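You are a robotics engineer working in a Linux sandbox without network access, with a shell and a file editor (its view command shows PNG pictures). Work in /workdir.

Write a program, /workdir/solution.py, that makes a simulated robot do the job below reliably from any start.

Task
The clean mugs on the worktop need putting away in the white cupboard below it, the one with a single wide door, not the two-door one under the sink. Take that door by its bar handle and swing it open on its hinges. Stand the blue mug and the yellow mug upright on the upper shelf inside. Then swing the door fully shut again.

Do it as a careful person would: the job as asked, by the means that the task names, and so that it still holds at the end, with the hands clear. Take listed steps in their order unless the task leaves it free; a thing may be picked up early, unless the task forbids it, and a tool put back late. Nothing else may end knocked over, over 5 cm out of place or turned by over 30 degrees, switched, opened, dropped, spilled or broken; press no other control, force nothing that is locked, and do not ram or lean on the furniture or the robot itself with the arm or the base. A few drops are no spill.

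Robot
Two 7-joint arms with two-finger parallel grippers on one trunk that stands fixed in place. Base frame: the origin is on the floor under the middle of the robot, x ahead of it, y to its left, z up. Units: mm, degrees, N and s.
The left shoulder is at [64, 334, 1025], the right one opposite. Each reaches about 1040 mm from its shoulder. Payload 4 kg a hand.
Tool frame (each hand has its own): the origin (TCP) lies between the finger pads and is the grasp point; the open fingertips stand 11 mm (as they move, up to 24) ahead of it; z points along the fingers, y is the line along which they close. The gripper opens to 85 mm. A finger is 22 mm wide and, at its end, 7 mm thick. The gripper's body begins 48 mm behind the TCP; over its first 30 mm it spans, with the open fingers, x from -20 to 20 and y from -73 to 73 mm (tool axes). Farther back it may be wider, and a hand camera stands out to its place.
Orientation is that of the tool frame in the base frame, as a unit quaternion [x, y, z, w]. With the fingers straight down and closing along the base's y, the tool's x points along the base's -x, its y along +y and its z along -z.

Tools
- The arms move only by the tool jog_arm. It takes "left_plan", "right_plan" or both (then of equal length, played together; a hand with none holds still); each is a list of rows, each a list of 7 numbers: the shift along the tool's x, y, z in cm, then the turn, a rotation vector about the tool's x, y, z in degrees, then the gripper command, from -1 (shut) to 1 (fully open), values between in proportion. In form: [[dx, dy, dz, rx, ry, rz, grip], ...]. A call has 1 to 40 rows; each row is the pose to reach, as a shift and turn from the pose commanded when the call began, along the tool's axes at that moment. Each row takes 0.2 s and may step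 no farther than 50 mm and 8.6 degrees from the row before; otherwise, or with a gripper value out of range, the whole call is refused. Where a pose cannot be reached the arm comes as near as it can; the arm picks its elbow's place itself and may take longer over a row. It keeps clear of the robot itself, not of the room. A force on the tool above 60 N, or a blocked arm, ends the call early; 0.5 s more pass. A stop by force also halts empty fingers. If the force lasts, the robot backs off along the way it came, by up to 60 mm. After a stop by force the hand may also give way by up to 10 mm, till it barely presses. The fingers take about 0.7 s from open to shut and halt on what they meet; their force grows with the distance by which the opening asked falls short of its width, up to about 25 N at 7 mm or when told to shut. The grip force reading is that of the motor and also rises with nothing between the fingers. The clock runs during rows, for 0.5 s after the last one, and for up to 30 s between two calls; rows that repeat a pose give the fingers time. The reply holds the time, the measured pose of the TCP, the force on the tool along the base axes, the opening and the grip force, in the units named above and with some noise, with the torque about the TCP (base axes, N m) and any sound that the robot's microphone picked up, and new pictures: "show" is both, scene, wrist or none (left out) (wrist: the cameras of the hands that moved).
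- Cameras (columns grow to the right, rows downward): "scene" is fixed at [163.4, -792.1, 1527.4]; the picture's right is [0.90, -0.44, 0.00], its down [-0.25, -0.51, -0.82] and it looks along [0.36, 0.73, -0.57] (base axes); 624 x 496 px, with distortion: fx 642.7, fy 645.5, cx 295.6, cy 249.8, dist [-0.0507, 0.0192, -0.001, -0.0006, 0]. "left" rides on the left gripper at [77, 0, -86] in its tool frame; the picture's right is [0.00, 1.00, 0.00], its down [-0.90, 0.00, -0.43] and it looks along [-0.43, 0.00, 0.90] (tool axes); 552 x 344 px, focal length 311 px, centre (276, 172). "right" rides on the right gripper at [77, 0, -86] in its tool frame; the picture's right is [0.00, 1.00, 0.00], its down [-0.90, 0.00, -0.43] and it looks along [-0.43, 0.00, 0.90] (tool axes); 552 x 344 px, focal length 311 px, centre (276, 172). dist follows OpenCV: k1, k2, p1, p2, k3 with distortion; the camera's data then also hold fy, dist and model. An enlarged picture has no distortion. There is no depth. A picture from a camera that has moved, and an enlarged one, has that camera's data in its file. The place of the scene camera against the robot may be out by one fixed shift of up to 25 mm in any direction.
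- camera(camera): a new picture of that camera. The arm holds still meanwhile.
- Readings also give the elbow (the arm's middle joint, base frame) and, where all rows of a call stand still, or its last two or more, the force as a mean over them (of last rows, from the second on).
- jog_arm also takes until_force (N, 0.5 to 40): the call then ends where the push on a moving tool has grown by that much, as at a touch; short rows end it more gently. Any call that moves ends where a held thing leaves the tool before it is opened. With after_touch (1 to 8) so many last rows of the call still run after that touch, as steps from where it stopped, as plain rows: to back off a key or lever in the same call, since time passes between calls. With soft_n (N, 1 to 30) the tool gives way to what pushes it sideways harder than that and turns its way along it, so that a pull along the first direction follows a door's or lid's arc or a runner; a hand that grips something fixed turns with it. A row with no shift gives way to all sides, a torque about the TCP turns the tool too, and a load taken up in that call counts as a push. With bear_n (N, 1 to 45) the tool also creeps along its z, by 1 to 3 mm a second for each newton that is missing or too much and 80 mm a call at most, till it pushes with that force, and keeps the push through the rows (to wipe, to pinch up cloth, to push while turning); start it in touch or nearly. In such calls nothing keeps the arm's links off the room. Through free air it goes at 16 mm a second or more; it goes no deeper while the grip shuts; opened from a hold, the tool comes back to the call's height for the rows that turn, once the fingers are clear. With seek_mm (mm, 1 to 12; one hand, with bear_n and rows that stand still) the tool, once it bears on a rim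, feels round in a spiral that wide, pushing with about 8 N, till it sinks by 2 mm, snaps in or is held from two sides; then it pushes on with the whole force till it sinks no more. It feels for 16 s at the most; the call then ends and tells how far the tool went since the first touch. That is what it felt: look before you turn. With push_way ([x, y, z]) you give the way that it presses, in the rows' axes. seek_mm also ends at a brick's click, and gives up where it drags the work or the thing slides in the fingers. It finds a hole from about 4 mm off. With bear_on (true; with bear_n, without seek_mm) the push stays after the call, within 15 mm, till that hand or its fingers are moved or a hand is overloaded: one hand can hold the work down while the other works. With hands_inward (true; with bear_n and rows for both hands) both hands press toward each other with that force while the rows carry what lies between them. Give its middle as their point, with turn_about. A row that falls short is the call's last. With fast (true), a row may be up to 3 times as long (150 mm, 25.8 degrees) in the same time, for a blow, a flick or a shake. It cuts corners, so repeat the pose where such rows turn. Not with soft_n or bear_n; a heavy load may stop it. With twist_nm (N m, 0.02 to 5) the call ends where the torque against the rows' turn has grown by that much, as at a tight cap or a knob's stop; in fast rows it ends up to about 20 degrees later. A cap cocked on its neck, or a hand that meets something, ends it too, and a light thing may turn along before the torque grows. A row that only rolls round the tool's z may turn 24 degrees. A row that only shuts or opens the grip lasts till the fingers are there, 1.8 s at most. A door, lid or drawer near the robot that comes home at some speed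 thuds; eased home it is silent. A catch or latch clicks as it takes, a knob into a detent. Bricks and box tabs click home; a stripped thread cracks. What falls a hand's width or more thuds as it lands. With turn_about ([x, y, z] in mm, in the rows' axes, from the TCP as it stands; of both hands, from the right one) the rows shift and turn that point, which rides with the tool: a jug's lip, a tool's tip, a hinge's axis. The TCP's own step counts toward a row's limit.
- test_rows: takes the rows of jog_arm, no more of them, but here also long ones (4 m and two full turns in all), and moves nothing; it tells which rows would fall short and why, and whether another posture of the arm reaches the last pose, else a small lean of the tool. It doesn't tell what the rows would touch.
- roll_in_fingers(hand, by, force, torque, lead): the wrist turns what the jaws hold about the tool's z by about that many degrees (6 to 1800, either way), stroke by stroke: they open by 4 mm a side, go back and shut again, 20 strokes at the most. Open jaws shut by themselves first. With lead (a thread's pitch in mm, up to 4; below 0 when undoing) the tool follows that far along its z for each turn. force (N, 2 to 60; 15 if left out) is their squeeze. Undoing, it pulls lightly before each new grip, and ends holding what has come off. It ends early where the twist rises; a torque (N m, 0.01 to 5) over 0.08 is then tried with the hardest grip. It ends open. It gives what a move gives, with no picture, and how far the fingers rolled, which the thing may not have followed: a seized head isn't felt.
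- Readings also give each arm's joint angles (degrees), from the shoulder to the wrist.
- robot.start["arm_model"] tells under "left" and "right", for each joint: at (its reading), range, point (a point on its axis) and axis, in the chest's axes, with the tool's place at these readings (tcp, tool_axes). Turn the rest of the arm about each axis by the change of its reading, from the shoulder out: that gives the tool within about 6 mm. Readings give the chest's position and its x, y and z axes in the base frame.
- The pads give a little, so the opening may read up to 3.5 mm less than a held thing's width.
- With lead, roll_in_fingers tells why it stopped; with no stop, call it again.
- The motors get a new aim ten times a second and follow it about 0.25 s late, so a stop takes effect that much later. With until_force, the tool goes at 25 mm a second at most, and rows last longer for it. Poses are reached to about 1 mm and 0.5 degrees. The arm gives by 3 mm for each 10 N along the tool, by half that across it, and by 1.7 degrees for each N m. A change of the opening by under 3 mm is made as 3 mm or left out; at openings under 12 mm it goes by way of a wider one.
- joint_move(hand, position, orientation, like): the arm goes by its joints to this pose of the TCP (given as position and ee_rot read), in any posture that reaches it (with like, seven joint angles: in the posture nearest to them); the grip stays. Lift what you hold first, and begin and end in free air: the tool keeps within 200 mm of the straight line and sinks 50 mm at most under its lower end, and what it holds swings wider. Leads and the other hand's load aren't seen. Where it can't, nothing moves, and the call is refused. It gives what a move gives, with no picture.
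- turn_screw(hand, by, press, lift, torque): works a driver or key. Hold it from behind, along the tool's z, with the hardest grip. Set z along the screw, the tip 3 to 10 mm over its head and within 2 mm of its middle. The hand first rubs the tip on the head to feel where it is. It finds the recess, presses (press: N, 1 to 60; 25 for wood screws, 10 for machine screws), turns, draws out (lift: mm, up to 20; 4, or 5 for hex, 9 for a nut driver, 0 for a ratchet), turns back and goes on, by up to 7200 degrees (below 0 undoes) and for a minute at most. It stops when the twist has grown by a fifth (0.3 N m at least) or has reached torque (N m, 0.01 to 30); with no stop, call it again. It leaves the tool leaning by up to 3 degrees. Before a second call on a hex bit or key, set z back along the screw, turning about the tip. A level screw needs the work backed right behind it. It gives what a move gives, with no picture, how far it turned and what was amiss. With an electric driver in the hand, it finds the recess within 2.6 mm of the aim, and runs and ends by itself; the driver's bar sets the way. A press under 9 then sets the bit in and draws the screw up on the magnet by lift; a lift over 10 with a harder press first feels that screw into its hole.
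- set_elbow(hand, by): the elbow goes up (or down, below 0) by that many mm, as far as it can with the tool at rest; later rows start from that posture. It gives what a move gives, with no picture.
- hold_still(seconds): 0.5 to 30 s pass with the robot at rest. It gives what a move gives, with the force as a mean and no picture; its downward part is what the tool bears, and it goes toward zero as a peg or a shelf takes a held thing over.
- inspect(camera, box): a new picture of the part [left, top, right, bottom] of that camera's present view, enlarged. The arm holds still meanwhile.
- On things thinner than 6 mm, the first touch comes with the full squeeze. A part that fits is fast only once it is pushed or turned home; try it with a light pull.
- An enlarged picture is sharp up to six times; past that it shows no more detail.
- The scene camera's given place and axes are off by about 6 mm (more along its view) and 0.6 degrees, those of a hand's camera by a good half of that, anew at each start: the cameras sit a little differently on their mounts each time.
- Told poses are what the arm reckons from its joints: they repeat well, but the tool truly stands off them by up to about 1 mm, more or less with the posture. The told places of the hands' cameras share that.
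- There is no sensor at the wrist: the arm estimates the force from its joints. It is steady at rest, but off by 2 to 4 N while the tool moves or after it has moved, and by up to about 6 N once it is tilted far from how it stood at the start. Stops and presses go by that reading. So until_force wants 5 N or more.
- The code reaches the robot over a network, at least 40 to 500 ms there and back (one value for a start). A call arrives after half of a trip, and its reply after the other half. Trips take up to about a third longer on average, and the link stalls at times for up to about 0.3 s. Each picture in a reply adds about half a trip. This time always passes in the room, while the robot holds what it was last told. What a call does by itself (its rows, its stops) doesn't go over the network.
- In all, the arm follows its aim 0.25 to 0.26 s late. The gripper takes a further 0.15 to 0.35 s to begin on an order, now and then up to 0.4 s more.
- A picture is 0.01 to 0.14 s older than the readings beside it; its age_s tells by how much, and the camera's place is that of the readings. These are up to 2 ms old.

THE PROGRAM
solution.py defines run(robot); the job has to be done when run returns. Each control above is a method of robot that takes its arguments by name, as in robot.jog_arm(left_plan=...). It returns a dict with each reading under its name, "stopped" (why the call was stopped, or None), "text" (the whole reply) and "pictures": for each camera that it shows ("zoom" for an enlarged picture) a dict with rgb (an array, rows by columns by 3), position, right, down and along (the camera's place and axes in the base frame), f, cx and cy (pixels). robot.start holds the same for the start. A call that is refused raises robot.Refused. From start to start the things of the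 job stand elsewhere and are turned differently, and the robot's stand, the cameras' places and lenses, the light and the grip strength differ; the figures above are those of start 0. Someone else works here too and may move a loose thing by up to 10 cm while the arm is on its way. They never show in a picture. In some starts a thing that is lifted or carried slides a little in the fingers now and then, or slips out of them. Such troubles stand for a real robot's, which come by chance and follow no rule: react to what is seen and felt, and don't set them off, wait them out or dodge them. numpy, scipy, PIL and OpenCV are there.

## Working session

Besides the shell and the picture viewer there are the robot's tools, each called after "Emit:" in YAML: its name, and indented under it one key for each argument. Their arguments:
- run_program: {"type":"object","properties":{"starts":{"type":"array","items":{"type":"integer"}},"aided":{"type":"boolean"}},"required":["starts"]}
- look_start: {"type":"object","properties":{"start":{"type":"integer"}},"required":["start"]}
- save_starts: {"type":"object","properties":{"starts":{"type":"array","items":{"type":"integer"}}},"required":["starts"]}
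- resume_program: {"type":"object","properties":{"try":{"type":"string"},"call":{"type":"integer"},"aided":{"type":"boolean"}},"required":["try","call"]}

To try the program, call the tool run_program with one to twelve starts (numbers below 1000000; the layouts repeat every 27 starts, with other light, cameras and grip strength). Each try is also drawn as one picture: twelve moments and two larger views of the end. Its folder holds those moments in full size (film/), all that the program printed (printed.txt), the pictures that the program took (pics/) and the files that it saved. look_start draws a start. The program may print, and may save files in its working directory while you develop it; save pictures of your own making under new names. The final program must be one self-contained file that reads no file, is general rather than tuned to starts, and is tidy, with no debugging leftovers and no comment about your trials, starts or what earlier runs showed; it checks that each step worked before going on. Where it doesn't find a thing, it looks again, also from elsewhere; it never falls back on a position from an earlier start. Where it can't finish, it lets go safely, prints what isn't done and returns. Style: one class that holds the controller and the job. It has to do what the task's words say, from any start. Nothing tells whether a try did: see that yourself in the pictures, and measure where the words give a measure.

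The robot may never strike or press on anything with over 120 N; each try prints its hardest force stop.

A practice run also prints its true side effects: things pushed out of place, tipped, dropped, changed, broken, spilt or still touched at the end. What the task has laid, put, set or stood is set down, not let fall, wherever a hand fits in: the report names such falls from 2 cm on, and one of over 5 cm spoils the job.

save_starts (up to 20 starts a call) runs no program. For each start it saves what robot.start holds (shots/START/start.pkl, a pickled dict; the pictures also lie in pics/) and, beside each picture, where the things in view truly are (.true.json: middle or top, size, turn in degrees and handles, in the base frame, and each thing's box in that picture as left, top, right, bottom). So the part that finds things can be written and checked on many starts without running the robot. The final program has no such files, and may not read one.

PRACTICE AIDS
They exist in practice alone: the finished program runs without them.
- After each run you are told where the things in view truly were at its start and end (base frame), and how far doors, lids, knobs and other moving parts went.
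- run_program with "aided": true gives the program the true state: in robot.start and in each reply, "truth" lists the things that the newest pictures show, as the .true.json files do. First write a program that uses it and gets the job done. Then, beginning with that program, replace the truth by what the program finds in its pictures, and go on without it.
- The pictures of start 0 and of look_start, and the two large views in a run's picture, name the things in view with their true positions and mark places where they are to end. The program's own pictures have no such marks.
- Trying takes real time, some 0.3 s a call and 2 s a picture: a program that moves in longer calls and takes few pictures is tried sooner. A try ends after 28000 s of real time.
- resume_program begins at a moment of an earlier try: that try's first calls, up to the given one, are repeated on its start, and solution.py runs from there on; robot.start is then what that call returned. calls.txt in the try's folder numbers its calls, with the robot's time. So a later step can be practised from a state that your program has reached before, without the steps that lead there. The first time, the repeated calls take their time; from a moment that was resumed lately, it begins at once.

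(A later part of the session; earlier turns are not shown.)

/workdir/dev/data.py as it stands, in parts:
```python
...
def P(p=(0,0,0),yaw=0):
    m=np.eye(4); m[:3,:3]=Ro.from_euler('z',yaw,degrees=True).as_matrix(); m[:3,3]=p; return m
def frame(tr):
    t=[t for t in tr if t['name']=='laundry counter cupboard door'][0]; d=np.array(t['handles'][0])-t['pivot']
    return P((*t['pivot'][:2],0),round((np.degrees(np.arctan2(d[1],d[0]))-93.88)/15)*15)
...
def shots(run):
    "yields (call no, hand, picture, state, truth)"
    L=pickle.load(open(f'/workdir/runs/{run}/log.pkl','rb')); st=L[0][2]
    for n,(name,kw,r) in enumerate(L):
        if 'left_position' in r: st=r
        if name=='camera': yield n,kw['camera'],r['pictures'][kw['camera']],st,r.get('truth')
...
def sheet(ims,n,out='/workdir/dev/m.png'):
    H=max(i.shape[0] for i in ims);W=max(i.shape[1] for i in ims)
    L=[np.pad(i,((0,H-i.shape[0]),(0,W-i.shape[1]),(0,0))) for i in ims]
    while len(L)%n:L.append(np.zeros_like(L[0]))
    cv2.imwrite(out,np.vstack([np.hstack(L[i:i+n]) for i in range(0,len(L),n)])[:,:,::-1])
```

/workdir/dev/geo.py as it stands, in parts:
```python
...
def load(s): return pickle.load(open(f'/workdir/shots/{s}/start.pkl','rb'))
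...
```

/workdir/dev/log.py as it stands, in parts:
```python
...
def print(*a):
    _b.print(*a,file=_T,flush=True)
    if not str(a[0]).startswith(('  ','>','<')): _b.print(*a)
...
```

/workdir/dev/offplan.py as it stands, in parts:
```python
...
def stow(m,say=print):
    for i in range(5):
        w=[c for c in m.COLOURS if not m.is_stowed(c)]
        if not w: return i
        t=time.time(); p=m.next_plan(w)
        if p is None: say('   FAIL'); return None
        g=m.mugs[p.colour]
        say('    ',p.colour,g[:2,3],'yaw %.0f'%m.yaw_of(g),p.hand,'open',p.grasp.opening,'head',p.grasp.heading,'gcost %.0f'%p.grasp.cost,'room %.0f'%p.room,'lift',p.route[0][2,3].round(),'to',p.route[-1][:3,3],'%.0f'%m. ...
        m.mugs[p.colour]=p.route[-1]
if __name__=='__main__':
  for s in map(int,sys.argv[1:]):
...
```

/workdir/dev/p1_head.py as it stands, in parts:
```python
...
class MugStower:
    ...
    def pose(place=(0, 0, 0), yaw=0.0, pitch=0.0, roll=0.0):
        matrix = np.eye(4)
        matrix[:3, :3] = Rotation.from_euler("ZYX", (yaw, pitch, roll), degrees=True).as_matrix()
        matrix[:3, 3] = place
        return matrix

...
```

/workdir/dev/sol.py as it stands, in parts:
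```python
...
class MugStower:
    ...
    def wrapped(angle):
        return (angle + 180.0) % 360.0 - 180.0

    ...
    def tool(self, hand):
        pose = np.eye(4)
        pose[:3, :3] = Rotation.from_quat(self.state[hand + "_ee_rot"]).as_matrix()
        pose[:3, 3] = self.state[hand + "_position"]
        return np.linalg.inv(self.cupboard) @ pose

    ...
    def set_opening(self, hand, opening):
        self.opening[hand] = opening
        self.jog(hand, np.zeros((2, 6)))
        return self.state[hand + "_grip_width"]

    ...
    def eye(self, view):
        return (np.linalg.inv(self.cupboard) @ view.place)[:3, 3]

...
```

```bash
cd /workdir; cat > dev/tr.sh <<'EOF'
grep -v '^> ' /workdir/runs/$1/trace.txt | sed -e 's/; the commanded pose.*//' -e 's/the force on the tool changed by as much as was asked/TOUCH/' | cut -c1-${2:-260}
EOF
sh dev/tr.sh 009_start9
```

```text
< see_cupboard [ 767.2 -360.8    0. ] yaw 0.5 240.5344
   1 joi l t 9.3 p [294.0, 391.2, 1247.1] F [1.1, 1.5, 0.8] w 85.2 q [-15, -12, 0, 80, 0, 105, 0] 
   2 joi r t 17.7 p [293.8, -391.7, 1246.6] F [1.7, 1.7, 0.3] w 85.2 q [-13, -12, 1, 80, 0, 105, -1] 
< plan_door hand=left shut_skew=0 open_skew=-15 tilt=80 bearing=(0, 40) posture=[  43.1   11.9   14.3  107.2 -103.1  -24.3   85.8] angle=78.0 merit=85.9 cpu 4.4
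   3 joi l t 29.5 p [638.4, 143.6, 1129.3] F [2.4, 2.2, -1.6] w 85.2 q [41, 12, 12, 107, -102, -25, 85] 
   4 jog l t 32.2 p [637.1, 142.1, 845.4] F [0.8, 2.3, -1.5] w 85.2 q [28, 48, -5, 123, -37, -54, 10] 
   6 jog l t 34.0 p [637.4, 253.7, 845.3] F [0.7, 1.2, 0.1] w 85.2 q [11, 47, -4, 131, -16, -58, 4] 
< measure_shut_door [1.4 2.7 0. ] yaw -0.5 lean 0.0 
< plan_door hand=left shut_skew=0 open_skew=-15 tilt=80 bearing=None posture=[ 10.6  46.6  -4.2 130.9 -15.8 -58.    4. ] angle=79.0 merit=86.0 cpu 0.7
   8 jog l t 36.5 p [661.4, 200.9, 834.2] F [2.2, 2.3, 0.7] w 45.2 q [18, 49, -4, 124, -25, -55, 7] 
   9 jog l t 40.5 p [730.4, 201.8, 795.4] F [2.8, 1.8, 0.2] w 45.2 q [16, 57, -3, 110, -21, -48, 8] 
   10 jog l t 42.6 p [730.0, 201.9, 795.2] F [2.6, 2.6, -0.7] w 11.6 q [15, 57, -3, 110, -21, -48, 8] 
< grip_bar True  
   11 jog l t 45.0 p [702.2, 199.4, 795.2] F [4.7, 2.0, 0.0] w 11.6 q [18, 56, -4, 114, -28, -53, 8] 
   12 jog l t 47.4 p [586.7, 172.7, 794.8] F [1.8, 1.1, -0.3] w 11.6 q [28, 45, -4, 121, -56, -36, 20] 
   13 jog l t 49.7 p [481.1, 123.4, 794.2] F [1.5, 1.9, -0.2] w 11.6 q [33, 37, -8, 118, -111, -26, 62] 
   14 jog l t 52.0 p [386.6, 54.3, 795.5] F [-1.5, 4.8, 0.5] w 12.4 q [31, 38, -24, 114, -135, -36, 68] 
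   15 jog l t 54.4 p [308.5, -35.3, 795.5] F [-0.4, 2.2, 1.2] w 12.4 q [48, 41, -23, 106, -142, -44, 48] 
   16 jog l t 56.7 p [251.8, -136.9, 795.5] F [0.5, 3.5, 1.7] w 12.4 q [61, 48, -21, 87, -150, -56, 36] 
   17 jog l t 59.0 p [217.1, -248.8, 795.4] F [0.5, 3.1, 2.6] w 12.4 q [71, 60, -19, 58, -155, -73, 28] 
   18 jog l t 60.5 p [210.7, -287.5, 795.4] F [0.8, 2.4, 3.5] w 12.4 q [73, 67, -22, 43, -153, -82, 26] 
   19 jog l t 62.1 p [210.4, -288.1, 794.7] F [0.9, 1.7, 0.6] w 45.2 q [72, 67, -23, 44, -154, -81, 26] 
   20 jog l t 63.8 p [203.9, -300.6, 873.3] F [0.1, 0.6, 0.1] w 45.2 q [74, 65, -24, 32, -153, -94, 29] 
   21 jog l t 64.7 p [205.1, -301.2, 874.6] F [0.3, 0.7, -0.3] w 45.2 q [74, 65, -24, 32, -153, -94, 29] 
< see_door_angle 79.125  
< check_door True  door 79.12
   23 jog l t 68.2 p [183.7, -174.6, 1130.2] F [1.3, 0.2, 1.6] w 45.2 q [71, 40, -27, 38, -158, -114, 30] 
   24 joi l t 83.0 p [293.7, 390.8, 1247.3] F [0.6, 0.1, -0.8] w 45.2 q [-14, -12, 1, 80, 0, 105, 0] 
   25 joi r t 91.5 p [617.1, -27.5, 1130.2] F [1.0, 1.1, 0.7] w 85.2 q [48, 19, 0, 101, -94, -42, 71] 
   26 jog r t 94.3 p [617.5, -29.2, 758.8] F [0.7, 3.3, -0.8] w 85.2 q [48, 65, 1, 110, -49, -61, 4] 
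   28 jog r t 97.6 p [617.6, -26.2, 1131.7] F [0.4, 1.6, -0.7] w 85.2 q [50, 19, 3, 101, -95, -41, 72] 
< see_shelf 521.25 118.53918 
   29 joi r t 104.6 p [657.2, -188.1, 1230.7] F [1.3, 1.0, -0.9] w 85.2 q [21, 10, 0, 81, 24, 43, -32] 
   30 jog r t 105.8 p [657.4, -187.0, 1188.6] F [1.2, 2.6, -1.1] w 85.2 q [22, 10, 1, 89, 28, 35, -38] 
   32 jog r t 107.3 p [657.9, -188.4, 1231.0] F [0.0, 1.5, -0.6] w 85.2 q [21, 10, 0, 81, 24, 44, -33] 
< see_mug [171.2  63.  910. ] yaw -136.0 lean 0.0 [0.79 31]
< see_mug [ 27.7 283.8 910. ] yaw 114.0 lean 0.0 [0.86 44]
   33 joi r t 111.6 p [293.3, -390.9, 1247.1] F [2.1, 1.1, -0.6] w 85.2 q [-13, -12, 1, 80, 0, 105, -1] 
< next_plan hand=right colour=blue bearing=(30, -40) posture=[  0.5  53.6  31.9  37.7  94.6 -94.4 -90.9] room=25.4 cost=7.6 merit=12.4 heading=75.0 opening=85.0 gcost=1.5 goal=[125. 170. 521.] lift=940.0 cpu 4.7
   34 joi r t 128.1 p [770.2, -167.9, 1129.6] F [3.1, 0.9, -2.3] w 85.2 q [1, 54, 33, 37, 94, -95, -91] 
   35 jog r t 129.8 p [770.0, -167.1, 1038.5] F [3.1, 1.2, -2.2] w 85.2 q [3, 56, 32, 50, 94, -90, -78] 
< see_mug None [0.00 0] 
< see_mug [ 27.  282.7 910. ] yaw 116.0 lean 0.0 [0.90 44]
< still_suits True  
   37 jog r t 133.4 p [781.0, -127.5, 1000.5] F [3.7, -1.0, -1.8] w 85.2 q [6, 59, 31, 52, 92, -85, -76] 
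< see_mouth [ 28.1 282.5 910.1] yaw 116.0 lean 0.0 [43.6  0. ]
   39 jog r t 136.9 p [795.3, -77.3, 970.9] F [3.2, -0.6, -2.1] w 85.2 q [10, 62, 30, 49, 91, -80, -76] 
< see_mouth [ 29.  283.8 909.5] yaw 116.0 lean 0.0 [26.9  0. ]
< close_in True  
   41 jog r t 139.3 p [795.0, -77.5, 971.3] F [0.9, -0.2, -2.6] w 78.4 q [10, 63, 30, 49, 91, -81, -77] 
< pick_up True  
   42 jog r t 140.4 p [795.1, -77.2, 1000.9] F [4.3, 0.4, -8.4] w 78.4 q [10, 61, 31, 46, 92, -82, -80] 
< see_mouth [ 29.1 284.8 938.8] yaw 113.9 lean 0.1 [25.8 33.7]
< check_grip 0.43319308627908404  
   44 jog r t 143.2 p [625.6, -77.5, 1002.6] F [3.5, 2.3, -6.3] w 80.8 q [18, 40, 31, 93, 95, -77, -56] 
< see_mouth [-132.   312.2  951.7] yaw 113.8 lean 4.0 [ 4.5 16.7]
< check_grip 24.951895579629376  
   46 jog r t 147.5 p [598.7, -153.3, 962.9] F [-0.6, 2.0, -3.3] w 80.4 q [82, 42, 66, 121, -4, -5, -44] 
< see_mouth [-177.9  203.7  917. ] yaw 31.7 lean 25.0 [ 5.  18.2]
< check_grip 25.849469679145336  
   48 jog r t 153.2 p [617.5, -153.7, 611.3] F [-1.2, 2.8, -4.2] w 79.2 q [71, 105, 32, 97, -70, -54, -31] 
< see_mouth [-123.9  197.9  520.5] yaw 29.9 lean 13.9 [21.1  1.9]
< check_grip 33.296780567298605  
   50 jog r t 157.1 p [888.3, -184.6, 656.2] F [0.5, 3.7, -4.3] w 79.2 q [40, 94, 46, 64, -46, -18, -20] 
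< see_mouth [133.5 167.5 544.7] yaw 29.5 lean 7.5 [19.6  6.9]
< check_grip 56.96489027595728  
   52 jog r t 161.4 p [866.8, -180.1, 620.0] F [1.6, 2.6, -1.1] w 79.2 q [45, 105, 51, 61, -65, -26, -14] stopped in row 15 (right hand): TOUCH
< see_mouth [135.7 168.  502.7] yaw 28.5 lean 1.3 [15.7  9. ]
< check_grip 70.8050503999824  
   54 jog r t 164.0 p [852.5, -178.8, 620.1] F [-0.8, 3.1, 0.7] w 79.2 q [46, 105, 50, 65, -61, -30, -19] stopped in row 5 (right hand): TOUCH
< see_mouth [122.3 170.3 497.9] yaw 30.1 lean 14.1 [23.2  8.3]
< check_grip 91.54488391036848  
   56 jog r t 166.1 p [827.1, -173.7, 621.4] F [0.0, 2.1, -4.8] w 79.2 q [49, 113, 50, 59, -78, -46, -10] 
   57 jog r t 167.8 p [828.0, -172.5, 618.4] F [-0.6, 2.4, -2.2] w 79.2 q [48, 114, 49, 57, -80, -47, -7] stopped in row 5 (right hand): TOUCH
< see_mouth [127.  170.3 508.7] yaw 28.8 lean 6.3 [23.7  3.5]
< check_grip 102.52810003303748  
   59 jog r t 169.6 p [813.5, -171.9, 624.6] F [-0.5, 2.1, -5.1] w 79.2 q [48, 117, 49, 55, -82, -54, -7] 
   60 jog r t 171.4 p [814.9, -171.8, 615.5] F [0.9, 4.7, -0.7] w 79.2 q [47, 118, 48, 51, -84, -56, -4] stopped in row 5 (right hand): TOUCH
< see_mouth [133.3 168.  515. ] yaw 29.9 lean 14.2 [20.3  4.3]
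< check_grip 89.16438827659296  
   62 jog r t 173.6 p [832.6, -174.4, 647.3] F [0.6, 4.2, -4.8] w 79.2 q [50, 105, 50, 69, -67, -37, -17] 
   63 jog r t 176.2 p [834.5, -174.8, 620.0] F [1.7, 2.7, -0.5] w 79.2 q [48, 109, 49, 64, -70, -39, -15] stopped in row 9 (right hand): TOUCH
< see_mouth [114.6 172.4 504.3] yaw 29.9 lean 12.2 [25.4  6.7]
< check_grip 95.36309567795823  
   65 jog r t 178.1 p [821.6, -172.5, 621.7] F [3.2, 4.5, -4.5] w 79.2 q [47, 116, 48, 53, -82, -53, -5] 
< set_down False  
   66 jog r t 179.2 p [821.4, -172.2, 664.3] F [0.4, 2.5, -3.9] w 79.2 q [50, 112, 50, 63, -78, -50, -11] 
   67 jog r t 183.0 p [557.4, -144.3, 668.7] F [2.0, 2.8, -3.6] w 79.2 q [66, 103, 15, 98, -76, -85, -24] 
   68 jog r t 186.5 p [556.9, -145.9, 1012.6] F [0.2, 4.1, -5.3] w 78.4 q [70, 52, 26, 134, -62, -78, -11] 
   69 jog r t 190.9 p [607.1, -142.3, 1042.4] F [4.6, 0.1, -4.4] w 78.0 q [-21, 51, -11, 100, 90, -86, -29] 
   70 jog r t 193.2 p [775.5, -143.0, 1042.4] F [3.4, 0.3, -6.7] w 78.0 q [-14, 67, -10, 58, 91, -83, -55] 
   71 jog r t 196.0 p [775.3, -142.8, 1010.6] F [3.2, 0.6, -3.2] w 78.0 q [-14, 70, -10, 57, 91, -84, -52] stopped in row 11 (right hand): TOUCH
< see_mouth [ 35.9 310.6 894.9] yaw 113.9 lean 2.8 [16.2 14. ]
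< check_grip 121.79866189467893  
   73 jog r t 199.4 p [770.5, -163.9, 1011.6] F [5.0, 1.6, -1.9] w 78.0 q [-15, 68, -8, 58, 93, -85, -54] stopped in row 9 (right hand): TOUCH
< see_mouth [ 29.  290.8 888.7] yaw 114.2 lean 4.2 [19.2 13.9]
< check_grip 135.18460003522316  
   75 jog r t 201.9 p [769.4, -175.4, 1009.9] F [4.9, -1.6, -2.9] w 78.0 q [-17, 71, -10, 56, 92, -87, -53] stopped in row 5 (right hand): TOUCH
< see_mouth [ 33.  299.3 889.5] yaw 114.6 lean 6.8 [20.1 17.2]
< check_grip 158.64415115013017  
   77 jog r t 203.8 p [760.5, -202.6, 1010.2] F [3.6, 2.0, -7.3] w 78.0 q [-20, 74, -12, 56, 90, -92, -50] 
   78 jog r t 205.5 p [760.9, -203.3, 1006.1] F [4.2, 1.3, -4.2] w 78.0 q [-20, 75, -12, 56, 90, -92, -49] stopped in row 5 (right hand): TOUCH
< see_mouth [ 32.2 296.2 899.7] yaw 114.1 lean 5.8 [22.2 20. ]
< check_grip 180.62673171758416  
   80 jog r t 207.4 p [757.7, -214.4, 1012.7] F [5.0, 1.6, -8.1] w 78.0 q [-21, 76, -13, 55, 89, -94, -49] the right wrist leant on something, up to 49 N | hardest press of base, trunk or arm so far: 37 N | stops so far: 1 | stopped in row 1 (right hand): the 
   81 jog r t 209.1 p [755.2, -220.5, 1028.2] F [4.2, 1.3, -7.0] w 78.0 q [-21, 77, -14, 54, 88, -96, -48] the right wrist leant on something, up to 67 N | hardest press of base, trunk or arm so far: 65 N | stops so far: 2 | stopped in row 5 (right hand): the 
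< see_mouth [ 30.4 280.4 943.3] yaw 114.2 lean 7.7 [26.2 16.8]
< check_grip 184.76028773486527  
   83 jog r t 211.1 p [756.9, -230.7, 1047.8] F [3.6, 0.2, -5.1] w 78.0 q [-22, 77, -16, 52, 87, -98, -48] the right wrist leant on something, up to 64 N | hardest press of base, trunk or arm so far: 65 N | stops so far: 3 | stopped in row 2 (right hand): the 
< set_down False  
   84 jog r t 212.6 p [756.7, -231.2, 1048.8] F [3.8, 0.9, -3.3] w 85.2 q [-22, 77, -16, 52, 87, -98, -48] the right wrist leant on something, up to 14 N | hardest press of base, trunk or arm so far: 65 N | stops so far: 3
   85 jog r t 213.9 p [753.0, -238.0, 1049.4] F [3.0, 0.4, -4.0] w 85.2 q [-22, 77, -16, 52, 87, -99, -48] the right wrist leant on something, up to 43 N | heard: thud | hardest press of base, trunk or arm so far: 65 N | stops so far: 4 | stopped in row 3 (rig
Stopped: the right hand did not arrive: stopped in row 3 (right hand): the arm was blocked
   86 jog r t 215.0 p [752.3, -237.4, 1049.5] F [4.8, 0.4, -2.9] w 85.2 q [-22, 77, -16, 52, 87, -99, -48] the right wrist leant on something, up to 4 N | hardest press of base, trunk or arm so far: 65 N | stops so far: 4
   87 jog r t 217.1 p [745.9, -264.4, 1129.9] F [4.7, 0.7, -4.3] w 85.2 q [-25, 70, -16, 54, 86, -99, -55] the right wrist leant on something, up to 38 N | hardest press of base, trunk or arm so far: 65 N | stops so far: 4
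Not done: the blue mug is not seen on the upper shelf; the yellow mug is not seen on the upper shelf; the door is not shut
```

View /workdir/runs/009_start9/film.png

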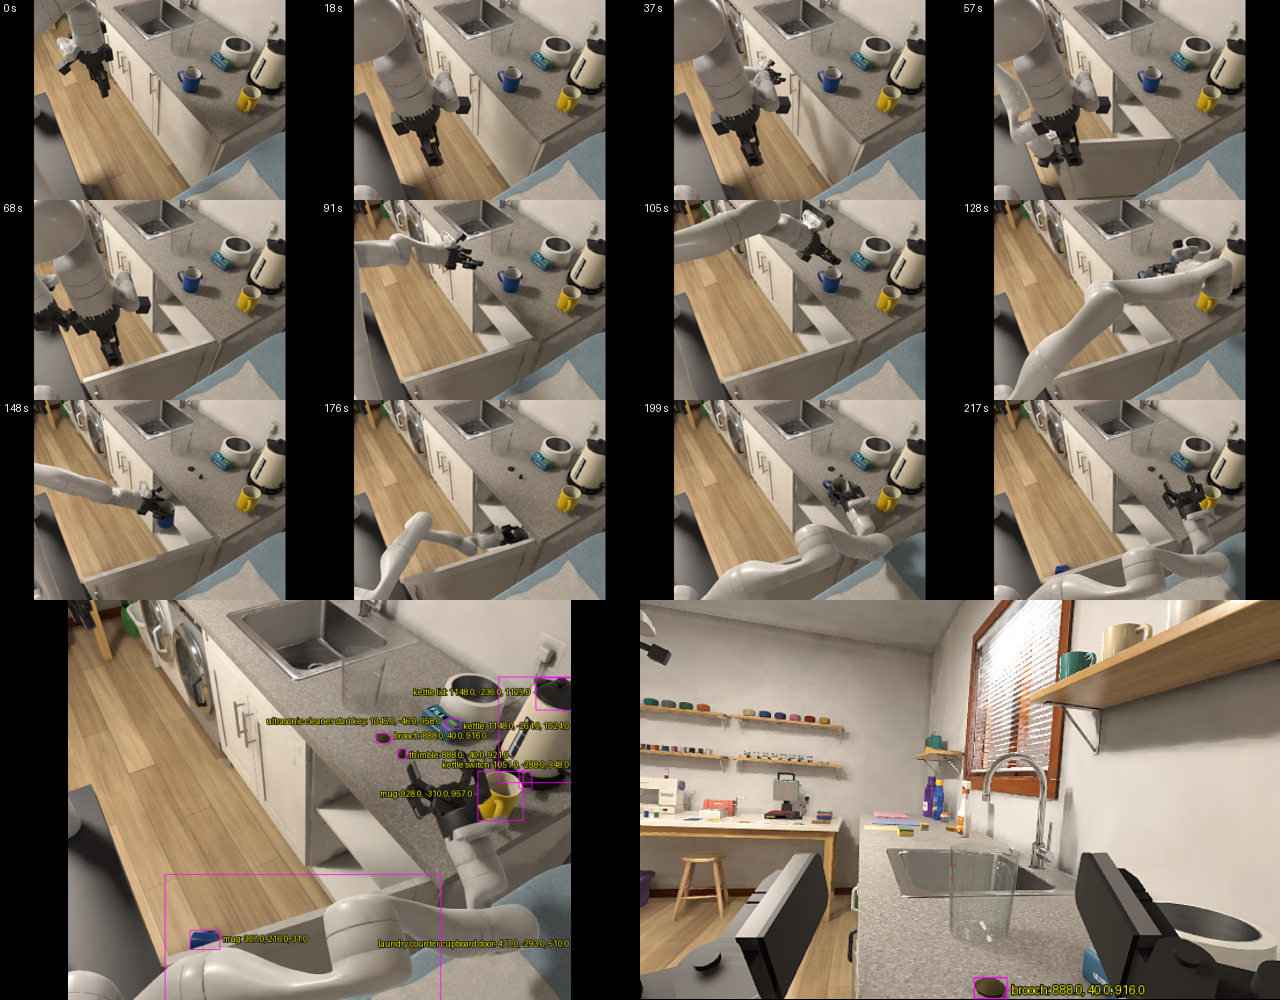

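```bash
cd /workdir; cat > dev/held.py <<'EOF'
"true pose of the held mug in the tool, for each picture taken with the fingers closed on it"
from data import *
from sol import MugStower as M
def held(run):
    L=pickle.load(open(f'/workdir/runs/{run}/log.pkl','rb')); C=frame(L[0][2]['truth'])
    for n,h,p,s,tr in shots(run):
        T=np.eye(4); T[:3,:3]=Ro.from_quat(s[h+'_ee_rot']).as_matrix(); T[:3,3]=s[h+'_position']
        ms=[t for t in tr or [] if t['name']=='mug']
        if not ms: continue
        t=min(ms,key=lambda t:np.linalg.norm(np.subtract(t['centre'],T[:3,3])))
        if np.linalg.norm(np.subtract(t['centre'],T[:3,3]))>110 or s[h+'_grip_width']>84.5: continue
        hd=np.degrees(np.arctan2(T[1,2],T[0,2])); d=P((0,0,0),-hd)[:3,:3]@(np.array(t['centre'])-T[:3,3])
        yield n,p,s[h+'_grip_width'],d,M.wrapped(t['yaw']-hd),t['tilt'],-np.degrees(np.arcsin(T[2,2]))
if __name__=='__main__':
    ims=[]
    for run in sys.argv[1:]:
        for n,p,w,d,y,tilt,ht in held(run):
            print(run,n,'w',w,'centre-tcp',d,'yaw %.0f'%y,'tilt',tilt,'hand tilt %.0f'%ht)
            im=cv2.resize(p['rgb'],None,fx=.7,fy=.7,interpolation=cv2.INTER_AREA); cv2.putText(im,str(n),(5,18),0,.6,(255,0,0),2); ims.append(im)
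    sheet(ims[:16],4)
EOF
cd dev; python held.py 009_start9
```

```text
009_start9 43 w 78.4 centre-tcp [ 16.7  11.9 -13.9] yaw 42 tilt 0 hand tilt 30
009_start9 45 w 80.8 centre-tcp [ 13.3   6.3 -47.6] yaw 48 tilt 10 hand tilt 31
009_start9 47 w 80.4 centre-tcp [ 10.2   7.2 -48.9] yaw 48 tilt 10 hand tilt 34
009_start9 49 w 79.2 centre-tcp [ 30.4   9.  -42.3] yaw 51 tilt 23 hand tilt 9
009_start9 51 w 79.2 centre-tcp [ 19.6   8.1 -48.2] yaw 50 tilt 11 hand tilt 23
009_start9 53 w 79.2 centre-tcp [ 24.    8.7 -45. ] yaw 51 tilt 15 hand tilt 16
009_start9 55 w 79.2 centre-tcp [ 24.3   9.  -45.1] yaw 50 tilt 15 hand tilt 15
009_start9 58 w 79.2 centre-tcp [ 35.    8.9 -38.4] yaw 51 tilt 29 hand tilt 0
009_start9 61 w 79.2 centre-tcp [ 39.2   8.7 -33.5] yaw 53 tilt 35 hand tilt -7
009_start9 64 w 79.2 centre-tcp [ 29.4   8.9 -43. ] yaw 51 tilt 20 hand tilt 7
009_start9 72 w 78.0 centre-tcp [ 36.9  12.3 -38.6] yaw 54 tilt 28 hand tilt -5
009_start9 74 w 78.0 centre-tcp [ 35.   11.9 -40.6] yaw 54 tilt 25 hand tilt -2
009_start9 76 w 78.0 centre-tcp [ 38.5  12.5 -37.9] yaw 55 tilt 30 hand tilt -6
009_start9 79 w 78.0 centre-tcp [ 42.5  12.4 -33.1] yaw 57 tilt 38 hand tilt -13
009_start9 82 w 78.0 centre-tcp [ 45.3  10.5 -29.2] yaw 58 tilt 43 hand tilt -19
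```

View /workdir/dev/m.png

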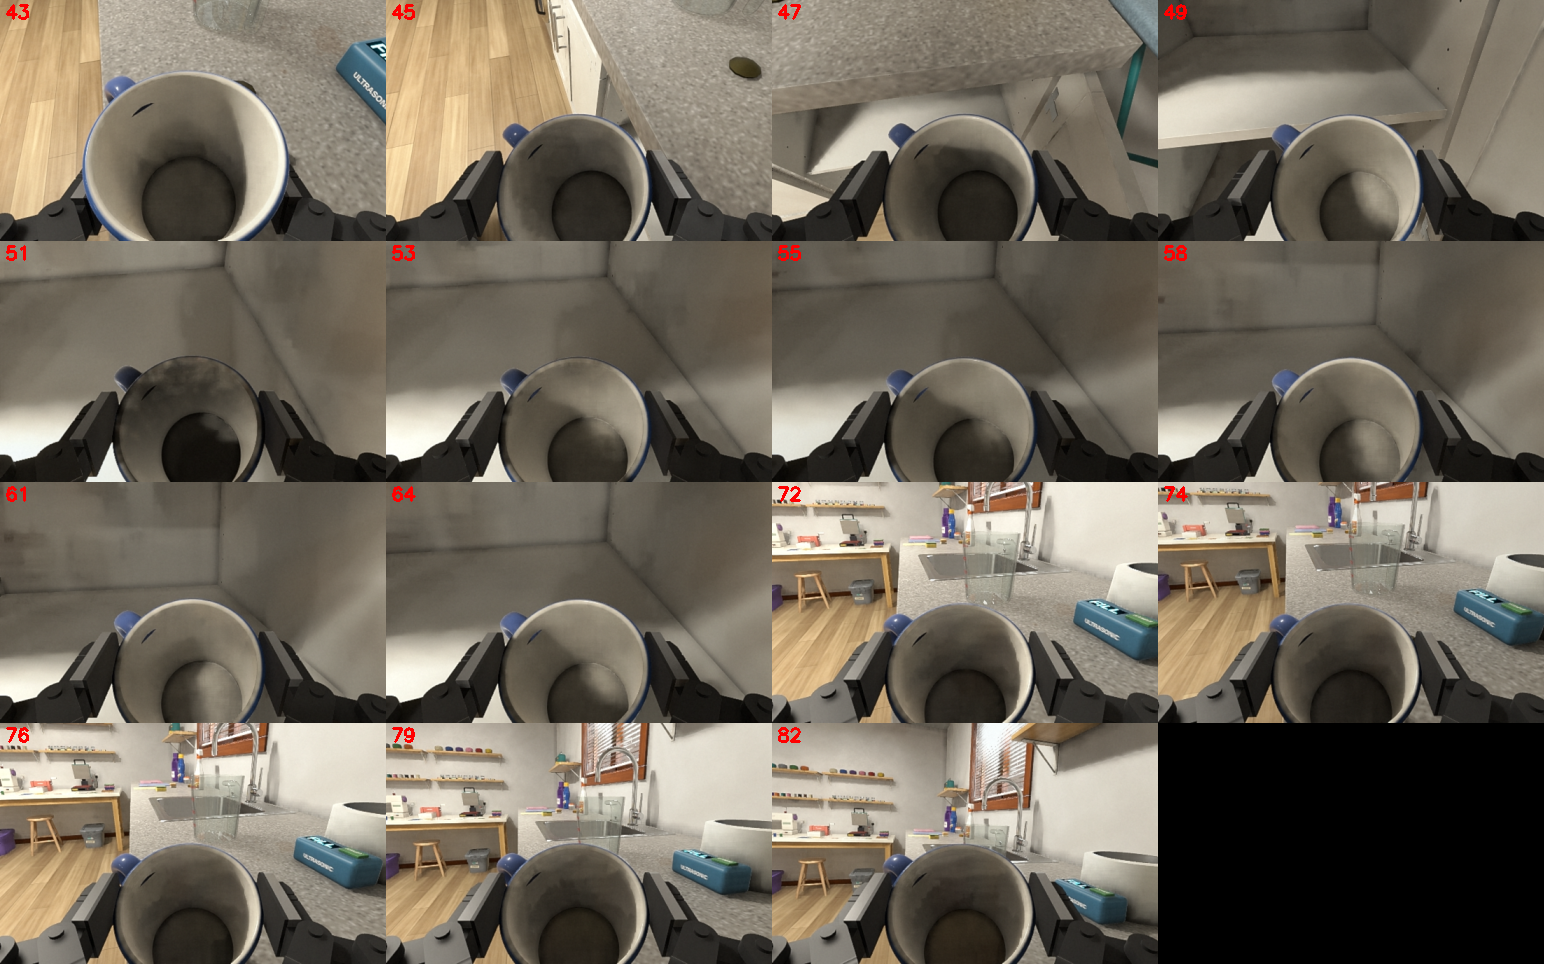

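```bash
cd /workdir; sh dev/tr.sh 009_start14 | tail -42; echo; sh dev/tr.sh 009_start16 | tail -62
```

```text
< pick_up True  
   66 jog r t 189.6 p [869.6, -131.6, 1002.9] F [-1.7, 1.2, -6.7] w 77.2 q [19, 46, -1, 74, -93, -18, 84] 
< see_mouth [155.4 223.5 939.9] yaw 32.1 lean 0.4 [24.3 30.7]
< check_grip 0.874642784226766  
   68 jog r t 192.1 p [727.0, -107.9, 1007.5] F [2.0, 1.2, 0.8] w 78.5 q [32, 34, 1, 99, -76, -32, 54] 
< see_mouth [ 25.2 246.4 907.4] yaw 27.2 lean 1.4 [25.4 34. ]
< check_grip 39.990234942113396  
   70 jog r t 194.5 p [854.4, -132.4, 1034.6] F [-0.9, 1.4, -4.8] w 78.5 q [21, 43, 1, 77, -93, -18, 83] 
   71 jog r t 197.0 p [855.4, -132.3, 1007.6] F [-0.7, 1.0, -2.9] w 78.5 q [23, 44, 4, 79, -78, -17, 66] stopped in row 9 (right hand): TOUCH
< see_mouth [153.  222.3 908.7] yaw 32.1 lean 1.4 [25.9 27.7]
< check_grip 39.06790418764118  
< set_down True  
   73 jog r t 199.0 p [855.6, -132.4, 1007.6] F [-0.1, 0.9, -2.2] w 85.2 q [23, 44, 4, 79, -78, -17, 66] 
   74 jog r t 201.7 p [757.9, -132.1, 1058.4] F [-0.2, 1.4, -2.0] w 85.2 q [27, 30, 3, 96, -76, -22, 62] 
< see_mug [152. 221. 910.] yaw 24.0 lean 0.0 [0.91 40]
   76 jog r t 203.4 p [757.7, -131.4, 1129.4] F [-1.3, 1.6, -2.9] w 85.2 q [20, 26, -7, 89, -100, -25, 92] 
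   77 joi r t 210.7 p [293.8, -391.2, 1247.3] F [1.1, 0.4, -1.0] w 85.2 q [-14, -12, 0, 80, 0, 105, 0] 
< next_plan hand=right colour=blue bearing=(0, -40) posture=[  18.1   27.7   -8.5   83.7 -111.3  -25.9  103.7] room=18.7 cost=1.8 merit=16.9 heading=0.0 opening=85.0 gcost=0.0 goal=[125. 245. 522.] lift=940.0 cpu 3.6
   78 joi r t 221.8 p [773.2, -134.3, 1129.7] F [0.1, 1.6, -1.6] w 85.2 q [16, 28, -12, 84, -109, -27, 102] 
   79 jog r t 223.4 p [772.8, -134.0, 1038.5] F [-1.4, 1.6, -2.2] w 85.2 q [24, 33, 0, 93, -80, -21, 68] 
< see_mug [152.2 221.  910. ] yaw 24.0 lean 0.0 [0.92 41]
< still_suits True  
   81 jog r t 226.7 p [816.6, -134.8, 1000.7] F [-1.5, 1.2, -2.6] w 85.2 q [22, 41, 0, 86, -76, -19, 64] 
< see_mouth [150.7 221.  911.4] yaw 24.0 lean 0.0 [45.5  0. ]
   83 jog r t 229.9 p [867.1, -133.0, 972.9] F [-1.2, 1.3, -1.2] w 85.2 q [21, 48, 2, 76, -82, -16, 71] 
< see_mouth [152.8 221.2 910.2] yaw 24.0 lean 0.0 [24.  0.]
< close_in True  
   85 jog r t 232.1 p [867.0, -133.3, 972.3] F [-0.9, 1.3, -2.1] w 77.5 q [21, 48, 2, 76, -80, -17, 68] 
< pick_up True  
   86 jog r t 233.3 p [867.5, -133.7, 1002.4] F [-1.1, 2.9, -6.9] w 77.5 q [20, 46, 0, 74, -94, -17, 84] 
< see_mouth [153.1 220.9 939.3] yaw 24.0 lean 0.7 [25.  31.2]
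< check_grip 1.2499999999999674  
   88 jog r t 235.8 p [724.9, -108.2, 1006.8] F [1.0, 1.3, -0.3] w 78.8 q [33, 34, 2, 100, -75, -31, 52] 
< see_mouth [ 21.2 245.8 911.5] yaw 19.5 lean 1.7 [28.2 36.2]
< check_grip 34.3927549487971  
   90 jog r t 239.2 p [859.6, -133.8, 1030.7] F [-0.6, 0.4, -2.8] w 20.8 q [18, 44, -5, 73, -104, -21, 97] stopped in row 6 (right hand): the held thing left the tool
< set_down False  
   91 jog r t 239.8 p [856.9, -133.0, 1032.3] F [-0.1, 0.4, -3.0] w 0.0 q [18, 43, -5, 74, -104, -21, 97] stopped in row 1 (right hand): the held thing left the tool
Stopped: the right hand did not arrive: stopped in row 1 (right hand): the held thing left the tool
   92 jog r t 241.5 p [856.9, -133.1, 1032.2] F [0.0, 0.5, -3.1] w 30.0 q [18, 43, -5, 74, -104, -21, 97] 
   93 jog r t 243.3 p [787.8, -132.9, 1129.5] F [0.5, 1.9, -3.5] w 30.0 q [15, 30, -13, 79, -114, -29, 109] 
Not done: the blue mug is not seen on the upper shelf; the door is not shut

   73 jog r t 193.6 p [623.4, -279.1, 1002.2] F [-1.0, 1.8, -4.3] w 78.5 q [-2, 20, -14, 130, -24, -33, 19] 
< see_mouth [-140.3   72.1  940. ] yaw 33.5 lean 1.3 [22. 31.]
< check_grip 0.40143607610674004  
   75 jog r t 195.9 p [624.0, -152.9, 973.0] F [-2.0, 3.0, -4.4] w 78.0 q [29, 29, -10, 118, -69, -46, 38] 
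< see_mouth [-140.5  198.2  910.2] yaw 24.2 lean 0.3 [21.  31.8]
< check_grip 0.5160192964530353  
   77 jog r t 199.8 p [624.4, -151.7, 628.8] F [-3.1, 3.6, -3.5] w 77.5 q [30, 81, -8, 107, -41, -71, 0] 
< see_mouth [-140.5  198.9  564.5] yaw 24.2 lean 1.2 [17.8 31.8]
< check_grip 2.0838535120959563  
   79 jog r t 203.1 p [887.4, -179.4, 624.1] F [-2.5, 1.6, -3.4] w 76.8 q [20, 88, 2, 58, -49, -33, 27] 
< see_mouth [124.1 168.2 556. ] yaw 24.2 lean 3.9 [13.6 34.5]
< check_grip 9.586285733105921  
   81 jog r t 206.7 p [886.0, -176.4, 584.0] F [-0.5, 2.6, -3.6] w 76.8 q [20, 96, 1, 52, -46, -39, 24] stopped in row 12 (right hand): TOUCH
< see_mouth [121.4 172.1 519.4] yaw 23.8 lean 0.3 [14.4 30.6]
< check_grip 2.8263358704309427  
< set_down True  
   83 jog r t 208.6 p [885.4, -176.9, 585.0] F [-0.8, 2.8, -0.8] w 85.2 q [20, 96, 1, 53, -46, -39, 24] 
   84 jog r t 211.2 p [786.9, -159.1, 630.4] F [-1.0, 2.3, -1.1] w 85.2 q [25, 84, -1, 80, -41, -54, 12] 
< see_mug [115.7 172.4 521.2] yaw 22.0 lean 0.0 [0.77 34]
   86 jog r t 215.7 p [616.6, -161.2, 1129.6] F [-2.0, 2.1, -1.3] w 85.2 q [32, 13, -7, 111, -90, -43, 67] 
   87 joi r t 224.0 p [294.3, -391.2, 1247.2] F [0.2, 1.7, 1.2] w 85.2 q [-14, -12, 1, 80, 0, 105, 0] 
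< next_plan hand=right colour=blue bearing=(0, 40) posture=[ 11.4  21.9  10.8  84.2 -45.6  35.8  56.2] room=20.4 cost=11.3 merit=8.7 heading=30.0 opening=85.0 gcost=8.0 goal=[125. 395. 521.] lift=940.0 cpu 2.0
   88 joi r t 230.3 p [723.1, -175.2, 1129.9] F [-2.3, 0.2, -0.9] w 85.2 q [10, 22, 9, 84, -44, 36, 55] 
   89 jog r t 231.7 p [722.7, -175.9, 1065.3] F [-2.2, 0.6, -0.1] w 85.2 q [5, 25, 2, 92, -53, 26, 67] 
< see_mug [ 31.1 218.1 910. ] yaw -152.0 lean 0.0 [0.77 43]
< still_suits True  
   91 jog r t 234.9 p [757.8, -155.7, 1022.0] F [-1.7, 0.7, -0.2] w 85.2 q [4, 32, -3, 88, -56, 21, 72] 
< see_mouth [ 32.  218.9 910.5] yaw -152.0 lean 0.0 [45.2  0. ]
   93 jog r t 238.1 p [797.5, -131.8, 983.6] F [-1.1, 0.0, -0.1] w 85.2 q [8, 40, -1, 82, -58, 19, 72] 
< see_mouth [ 32.7 219.5 909.4] yaw -152.0 lean 0.0 [23.1  0. ]
< close_in True  
   95 jog r t 240.4 p [797.5, -132.1, 984.1] F [-0.9, 0.7, -0.6] w 77.2 q [8, 40, -1, 82, -58, 19, 71] 
< pick_up True  
   96 jog r t 241.4 p [797.4, -132.1, 1013.9] F [-1.6, 0.9, -4.4] w 77.2 q [10, 38, 4, 79, -54, 24, 65] 
< see_mouth [ 33.1 219.3 940.2] yaw -150.0 lean 0.0 [21.4 42.8]
< check_grip 1.0607338261788564  
   98 jog r t 244.6 p [622.7, 15.6, 1015.1] F [-0.1, 0.6, -4.5] w 77.2 q [81, 38, 62, 100, -45, 15, 10] 
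< see_mouth [-137.5  368.3  935.2] yaw -170.0 lean 1.9 [20.2 47.5]
< check_grip 5.272672275939465  
   100 jog r t 246.1 p [623.3, 14.5, 989.6] F [-1.8, 2.3, -3.8] w 77.2 q [79, 40, 59, 100, -49, 15, 14] 
< see_mouth [-139.8  366.6  910.3] yaw -169.9 lean 0.4 [21.2 47.6]
< check_grip 4.70808084411324  
   102 jog r t 250.9 p [621.7, 15.6, 645.8] F [-1.3, 2.7, -3.8] w 77.5 q [47, 71, 7, 99, -35, -35, 0] 
< see_mouth [-136.1  368.7  558.4] yaw -170.2 lean 5.2 [19.7 47.2]
< check_grip 13.65744913362816  
   104 jog r t 254.3 p [889.8, 46.1, 651.7] F [-1.1, 2.1, -3.6] w 77.5 q [36, 95, 50, 21, -43, 30, -16] the right forearm leant on something, up to 21 N
< see_mouth [125.5 395.4 564.4] yaw -170.0 lean 0.8 [19. 48.]
< check_grip 13.330463208650137  
   106 jog r t 255.7 p [886.6, 44.8, 647.3] F [-3.0, 0.5, -5.3] w 77.5 q [35, 96, 51, 20, -42, 31, -16] the right forearm leant on something, up to 66 N | hardest press of base, trunk or arm so far: 63 N | stops so far: 1 | stopped in row 2 (right hand): the a
< see_mouth [120.7 393.  556.7] yaw -170.0 lean 0.4 [18.4 48. ]
< check_grip 16.73307210584289  
   108 jog r t 258.6 p [876.7, 45.9, 649.5] F [-1.7, 1.1, -2.2] w 77.5 q [38, 93, 47, 29, -44, 26, -12] the right forearm leant on something, up to 69 N | hardest press of base, trunk or arm so far: 69 N | stops so far: 2 | stopped in row 3 (right hand): the a
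< see_mouth [110.7 395.  558.2] yaw -170.1 lean 1.8 [16.1 48. ]
< check_grip 16.28085869370829  
< set_down True  
   110 jog r t 261.2 p [877.3, 45.3, 648.4] F [-1.7, 2.1, 0.3] w 85.2 q [38, 93, 47, 28, -44, 27, -12] hardest press of base, trunk or arm so far: 69 N | stops so far: 2
   111 jog r t 264.3 p [798.1, 26.8, 702.4] F [-1.8, 2.3, -3.8] w 85.2 q [44, 75, 31, 62, -44, 13, 7] hardest press of base, trunk or arm so far: 69 N | stops so far: 3 | stopped in row 10 (right hand): the arm was blocked (hand on something outside); the comm
Stopped: the right hand did not arrive: stopped in row 10 (right hand): the arm was blocked (hand on something outside)
   112 jog r t 265.3 p [797.5, 25.8, 701.9] F [-1.9, 2.0, -1.7] w 85.2 q [44, 75, 32, 62, -44, 14, 6] hardest press of base, trunk or arm so far: 69 N | stops so far: 3
   113 jog r t 266.8 p [747.6, 24.3, 727.4] F [1.1, 1.9, -3.9] w 85.2 q [46, 67, 26, 75, -43, 7, 10] hardest press of base, trunk or arm so far: 69 N | stops so far: 4, the hardest at 104 N | stopped in row 5 (right hand): the force on the tool passed its limi
The right hand is not clear: the right hand did not arrive: stopped in row 5 (right hand): the force on the tool passed its limit at 104 N (the readings are from after the stop)
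Not done: the blue mug is not seen on the upper shelf; the door is not shut
```

```bash
cd /workdir; for s in 6 7 8 10 11 12 14 16 17; do echo "== $s"; grep -E '^< (check_grip|pick_up|still_suits|next_plan|check_door|see_shelf|see_cupboard|measure_shut)|left the tool|heard|leant|REFUSED' runs/009_start$s/trace.txt | sed -E 's/^< check_grip ([0-9]+).*/g\1/; s/^< next_plan hand=(.)[a-z]* colour=(.).*heading=([-0-9]+).*opening=([0-9]+).*gcost=([0-9]+).*/\nPLAN \1 \2 h\3 o\4 c\5/; s/^< pick_up (.).*/pick\1/; s/^< still_suits (.).*/suit\1/; s/^ +([0-9]+) jog.*\] (.{0,60}).*/[\1 \2]/; s/^< //; s/lean 0.0//' | tr '\n' ' ' | sed 's/PLAN/\n  PLAN/g'; echo; done
```

```text
== 6
see_cupboard [ 766.8 -409.2    0. ] yaw 0.2 250.56004 measure_shut_door [2.1 1.2 0. ] yaw -0.1   check_door False  door 79.00 see_shelf 523.25 106.740875   
  PLAN r y h0 o85 c0 suitT pickT g29 g29  
  PLAN r y h0 o85 c0 suitT pickT g1 g0 g0 g0 g7 g8 g9  
  PLAN l b h0 o85 c8 suitT pickT g0 g0 g0 g1 g1 g2 check_door False  door 79.00 [120 heard: click] measure_shut_door [1.7 0.3 0. ] yaw 0.1   check_door True  door 0.00 
== 7
see_cupboard [867.   74.3   0. ] yaw 45.9 139.98409 measure_shut_door [-1.1  1.3  0. ] yaw -1.3   check_door True  door 82.94 see_shelf 517.25 120.78789   
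  PLAN l b h-10 o85 c0 suitT pickT g0 g0 g0 g0 g0 g0  
  PLAN l y h-30 o85 c13 suitT pickT g4 g1 g1 g0 g4 g0 g0 check_door True  door 83.00 [98 heard: click] measure_shut_door [ 4.1 -0.4  0. ] yaw 0.2   check_door True  door 0.00 
== 8
see_cupboard [ 769.  -461.6    0. ] yaw 0.2 209.54117 measure_shut_door [-3.8  2.7  0. ] yaw -0.5   check_door False  door 74.75 see_shelf 519.25 107.64754   
  PLAN l b h-15 o85 c0 suitT pickT g1 g0 g1 g2 g6 g4  
  PLAN r y h40 o85 c8 suitT pickT g2 g3 g3 g0 g1 g4 g1 check_door False  door 74.75 [100 heard: click] measure_shut_door [0.  0.2 0. ] yaw 0.0   check_door True  door 0.00 
== 10
see_cupboard [ 766.7 -311.5    0. ] yaw 0.1 210.66998 measure_shut_door [3.3 2.9 0. ] yaw -0.1   check_door True  door 80.33 see_shelf 524.75 131.84238   
  PLAN r y h-40 o85 c8 suitT pickT g2 g2 g2 g0 g1 g3 g1  
  PLAN r b h55 o85 c0 suitT pickT g3 g1 g2 g3 g1 g1 g2 check_door True  door 80.33 [100 heard: click] measure_shut_door [-1.2 -0.1  0. ] yaw -0.1   check_door True  door 0.03 
== 11
see_cupboard [867.5 -61.4   0. ] yaw 45.0 182.64915 measure_shut_door [-6.7 -5.3  0. ] yaw -0.6   check_door True  door 83.00 see_shelf 522.5 93.65583   
  PLAN l b h0 o85 c0 suitF pickF  
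  PLAN l b h-30 o85 c5 suitF pickF  
  PLAN l b h-40 o85 c3 REFUSED 44 joint_move it found no way there; nothing moved suitF pickF  
  PLAN l b h-45 o85 c0 suitT pickT g5 g1 g1 g1 g1 g2 g1  
  PLAN r y h10 o85 c9 suitT pickT g1 g0 g0 g0 g1 g1 g0 check_door True  door 83.05 [117 heard: click] measure_shut_door [-1.2 -0.3  0. ] yaw -0.1   check_door True  door 0.03 
== 12
see_cupboard [ 767.8 -359.6    0. ] yaw 0.1 247.57657 measure_shut_door [0.8 1.5 0. ] yaw 0.0   check_door True  door 79.19 see_shelf 523.0 121.13287   
  PLAN r b h50 o85 c5 suitT pickT g0 g0 g0 g1 g0 g0 g0  
  PLAN r y h35 o85 c9 suitT pickT g0 g0 g1 g0 g0 g1 g1 check_door True  door 79.20 [100 heard: click] measure_shut_door [0.9 0.1 0. ] yaw 0.1   check_door True  door 0.00 
== 14
see_cupboard [ 722. -359.    0.] yaw 0.6 203.48695 measure_shut_door [-0.3  1.5  0. ] yaw -0.5   check_door True  door 64.12 see_shelf 522.0 108.14784   
  PLAN r y h75 o85 c3 suitT pickT g0 g1 g8 g13 g14 g11  
  PLAN r b h0 o85 c0 suitT pickT g0 g39 g39  
  PLAN r b h0 o85 c0 suitT pickT g1 g34 [90 stopped in row 6 (right hand): the held thing left the tool;] [91 stopped in row 1 (right hand): the held thing left the tool;] Stopped: the right hand did not arrive: stopped in row 1 (right hand): the held thing left the tool; the commanded pose is now the measured one 
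== 16
see_cupboard [ 757.  -361.9    0. ] yaw 0.0 194.84392 measure_shut_door [20.2  6.9  0. ] yaw 0.6   check_door False  door 82.00 see_shelf 521.25 104.71323   
  PLAN r y h0 o85 c0 suitF pickF  
  PLAN r y h0 o85 c0 suitT pickT g1 g33 g33  
  PLAN r y h0 o85 c0 suitT pickT g0 g2 g0 g0 g2 g9 g2  
  PLAN r b h30 o85 c8 suitT pickT g1 g5 g4 g13 [104 the right forearm leant on something, up to 21 N] g13 [106 the right forearm leant on something, up to 66 N | hardest p] g16 [108 the right forearm leant on something, up to 69 N | hardest p] g16 
== 17
see_cupboard [865.7 -65.9   0. ] yaw 44.9 143.23708 measure_shut_door [-2.2  0.7  0. ] yaw -0.1   check_door True  door 82.96 see_shelf 523.0 98.17316   
  PLAN l b h0 o85 c0 suitT pickT g0 g1 g1 g0 g1 g4 g1  
  PLAN r y h0 o85 c0 suitT pickT g0 g1 g32 g32 g32 g39 g38 check_door True  door 83.01 [100 heard: click] measure_shut_door [1.9 0.1 0. ] yaw 0.1   check_door True  door 0.00 
```

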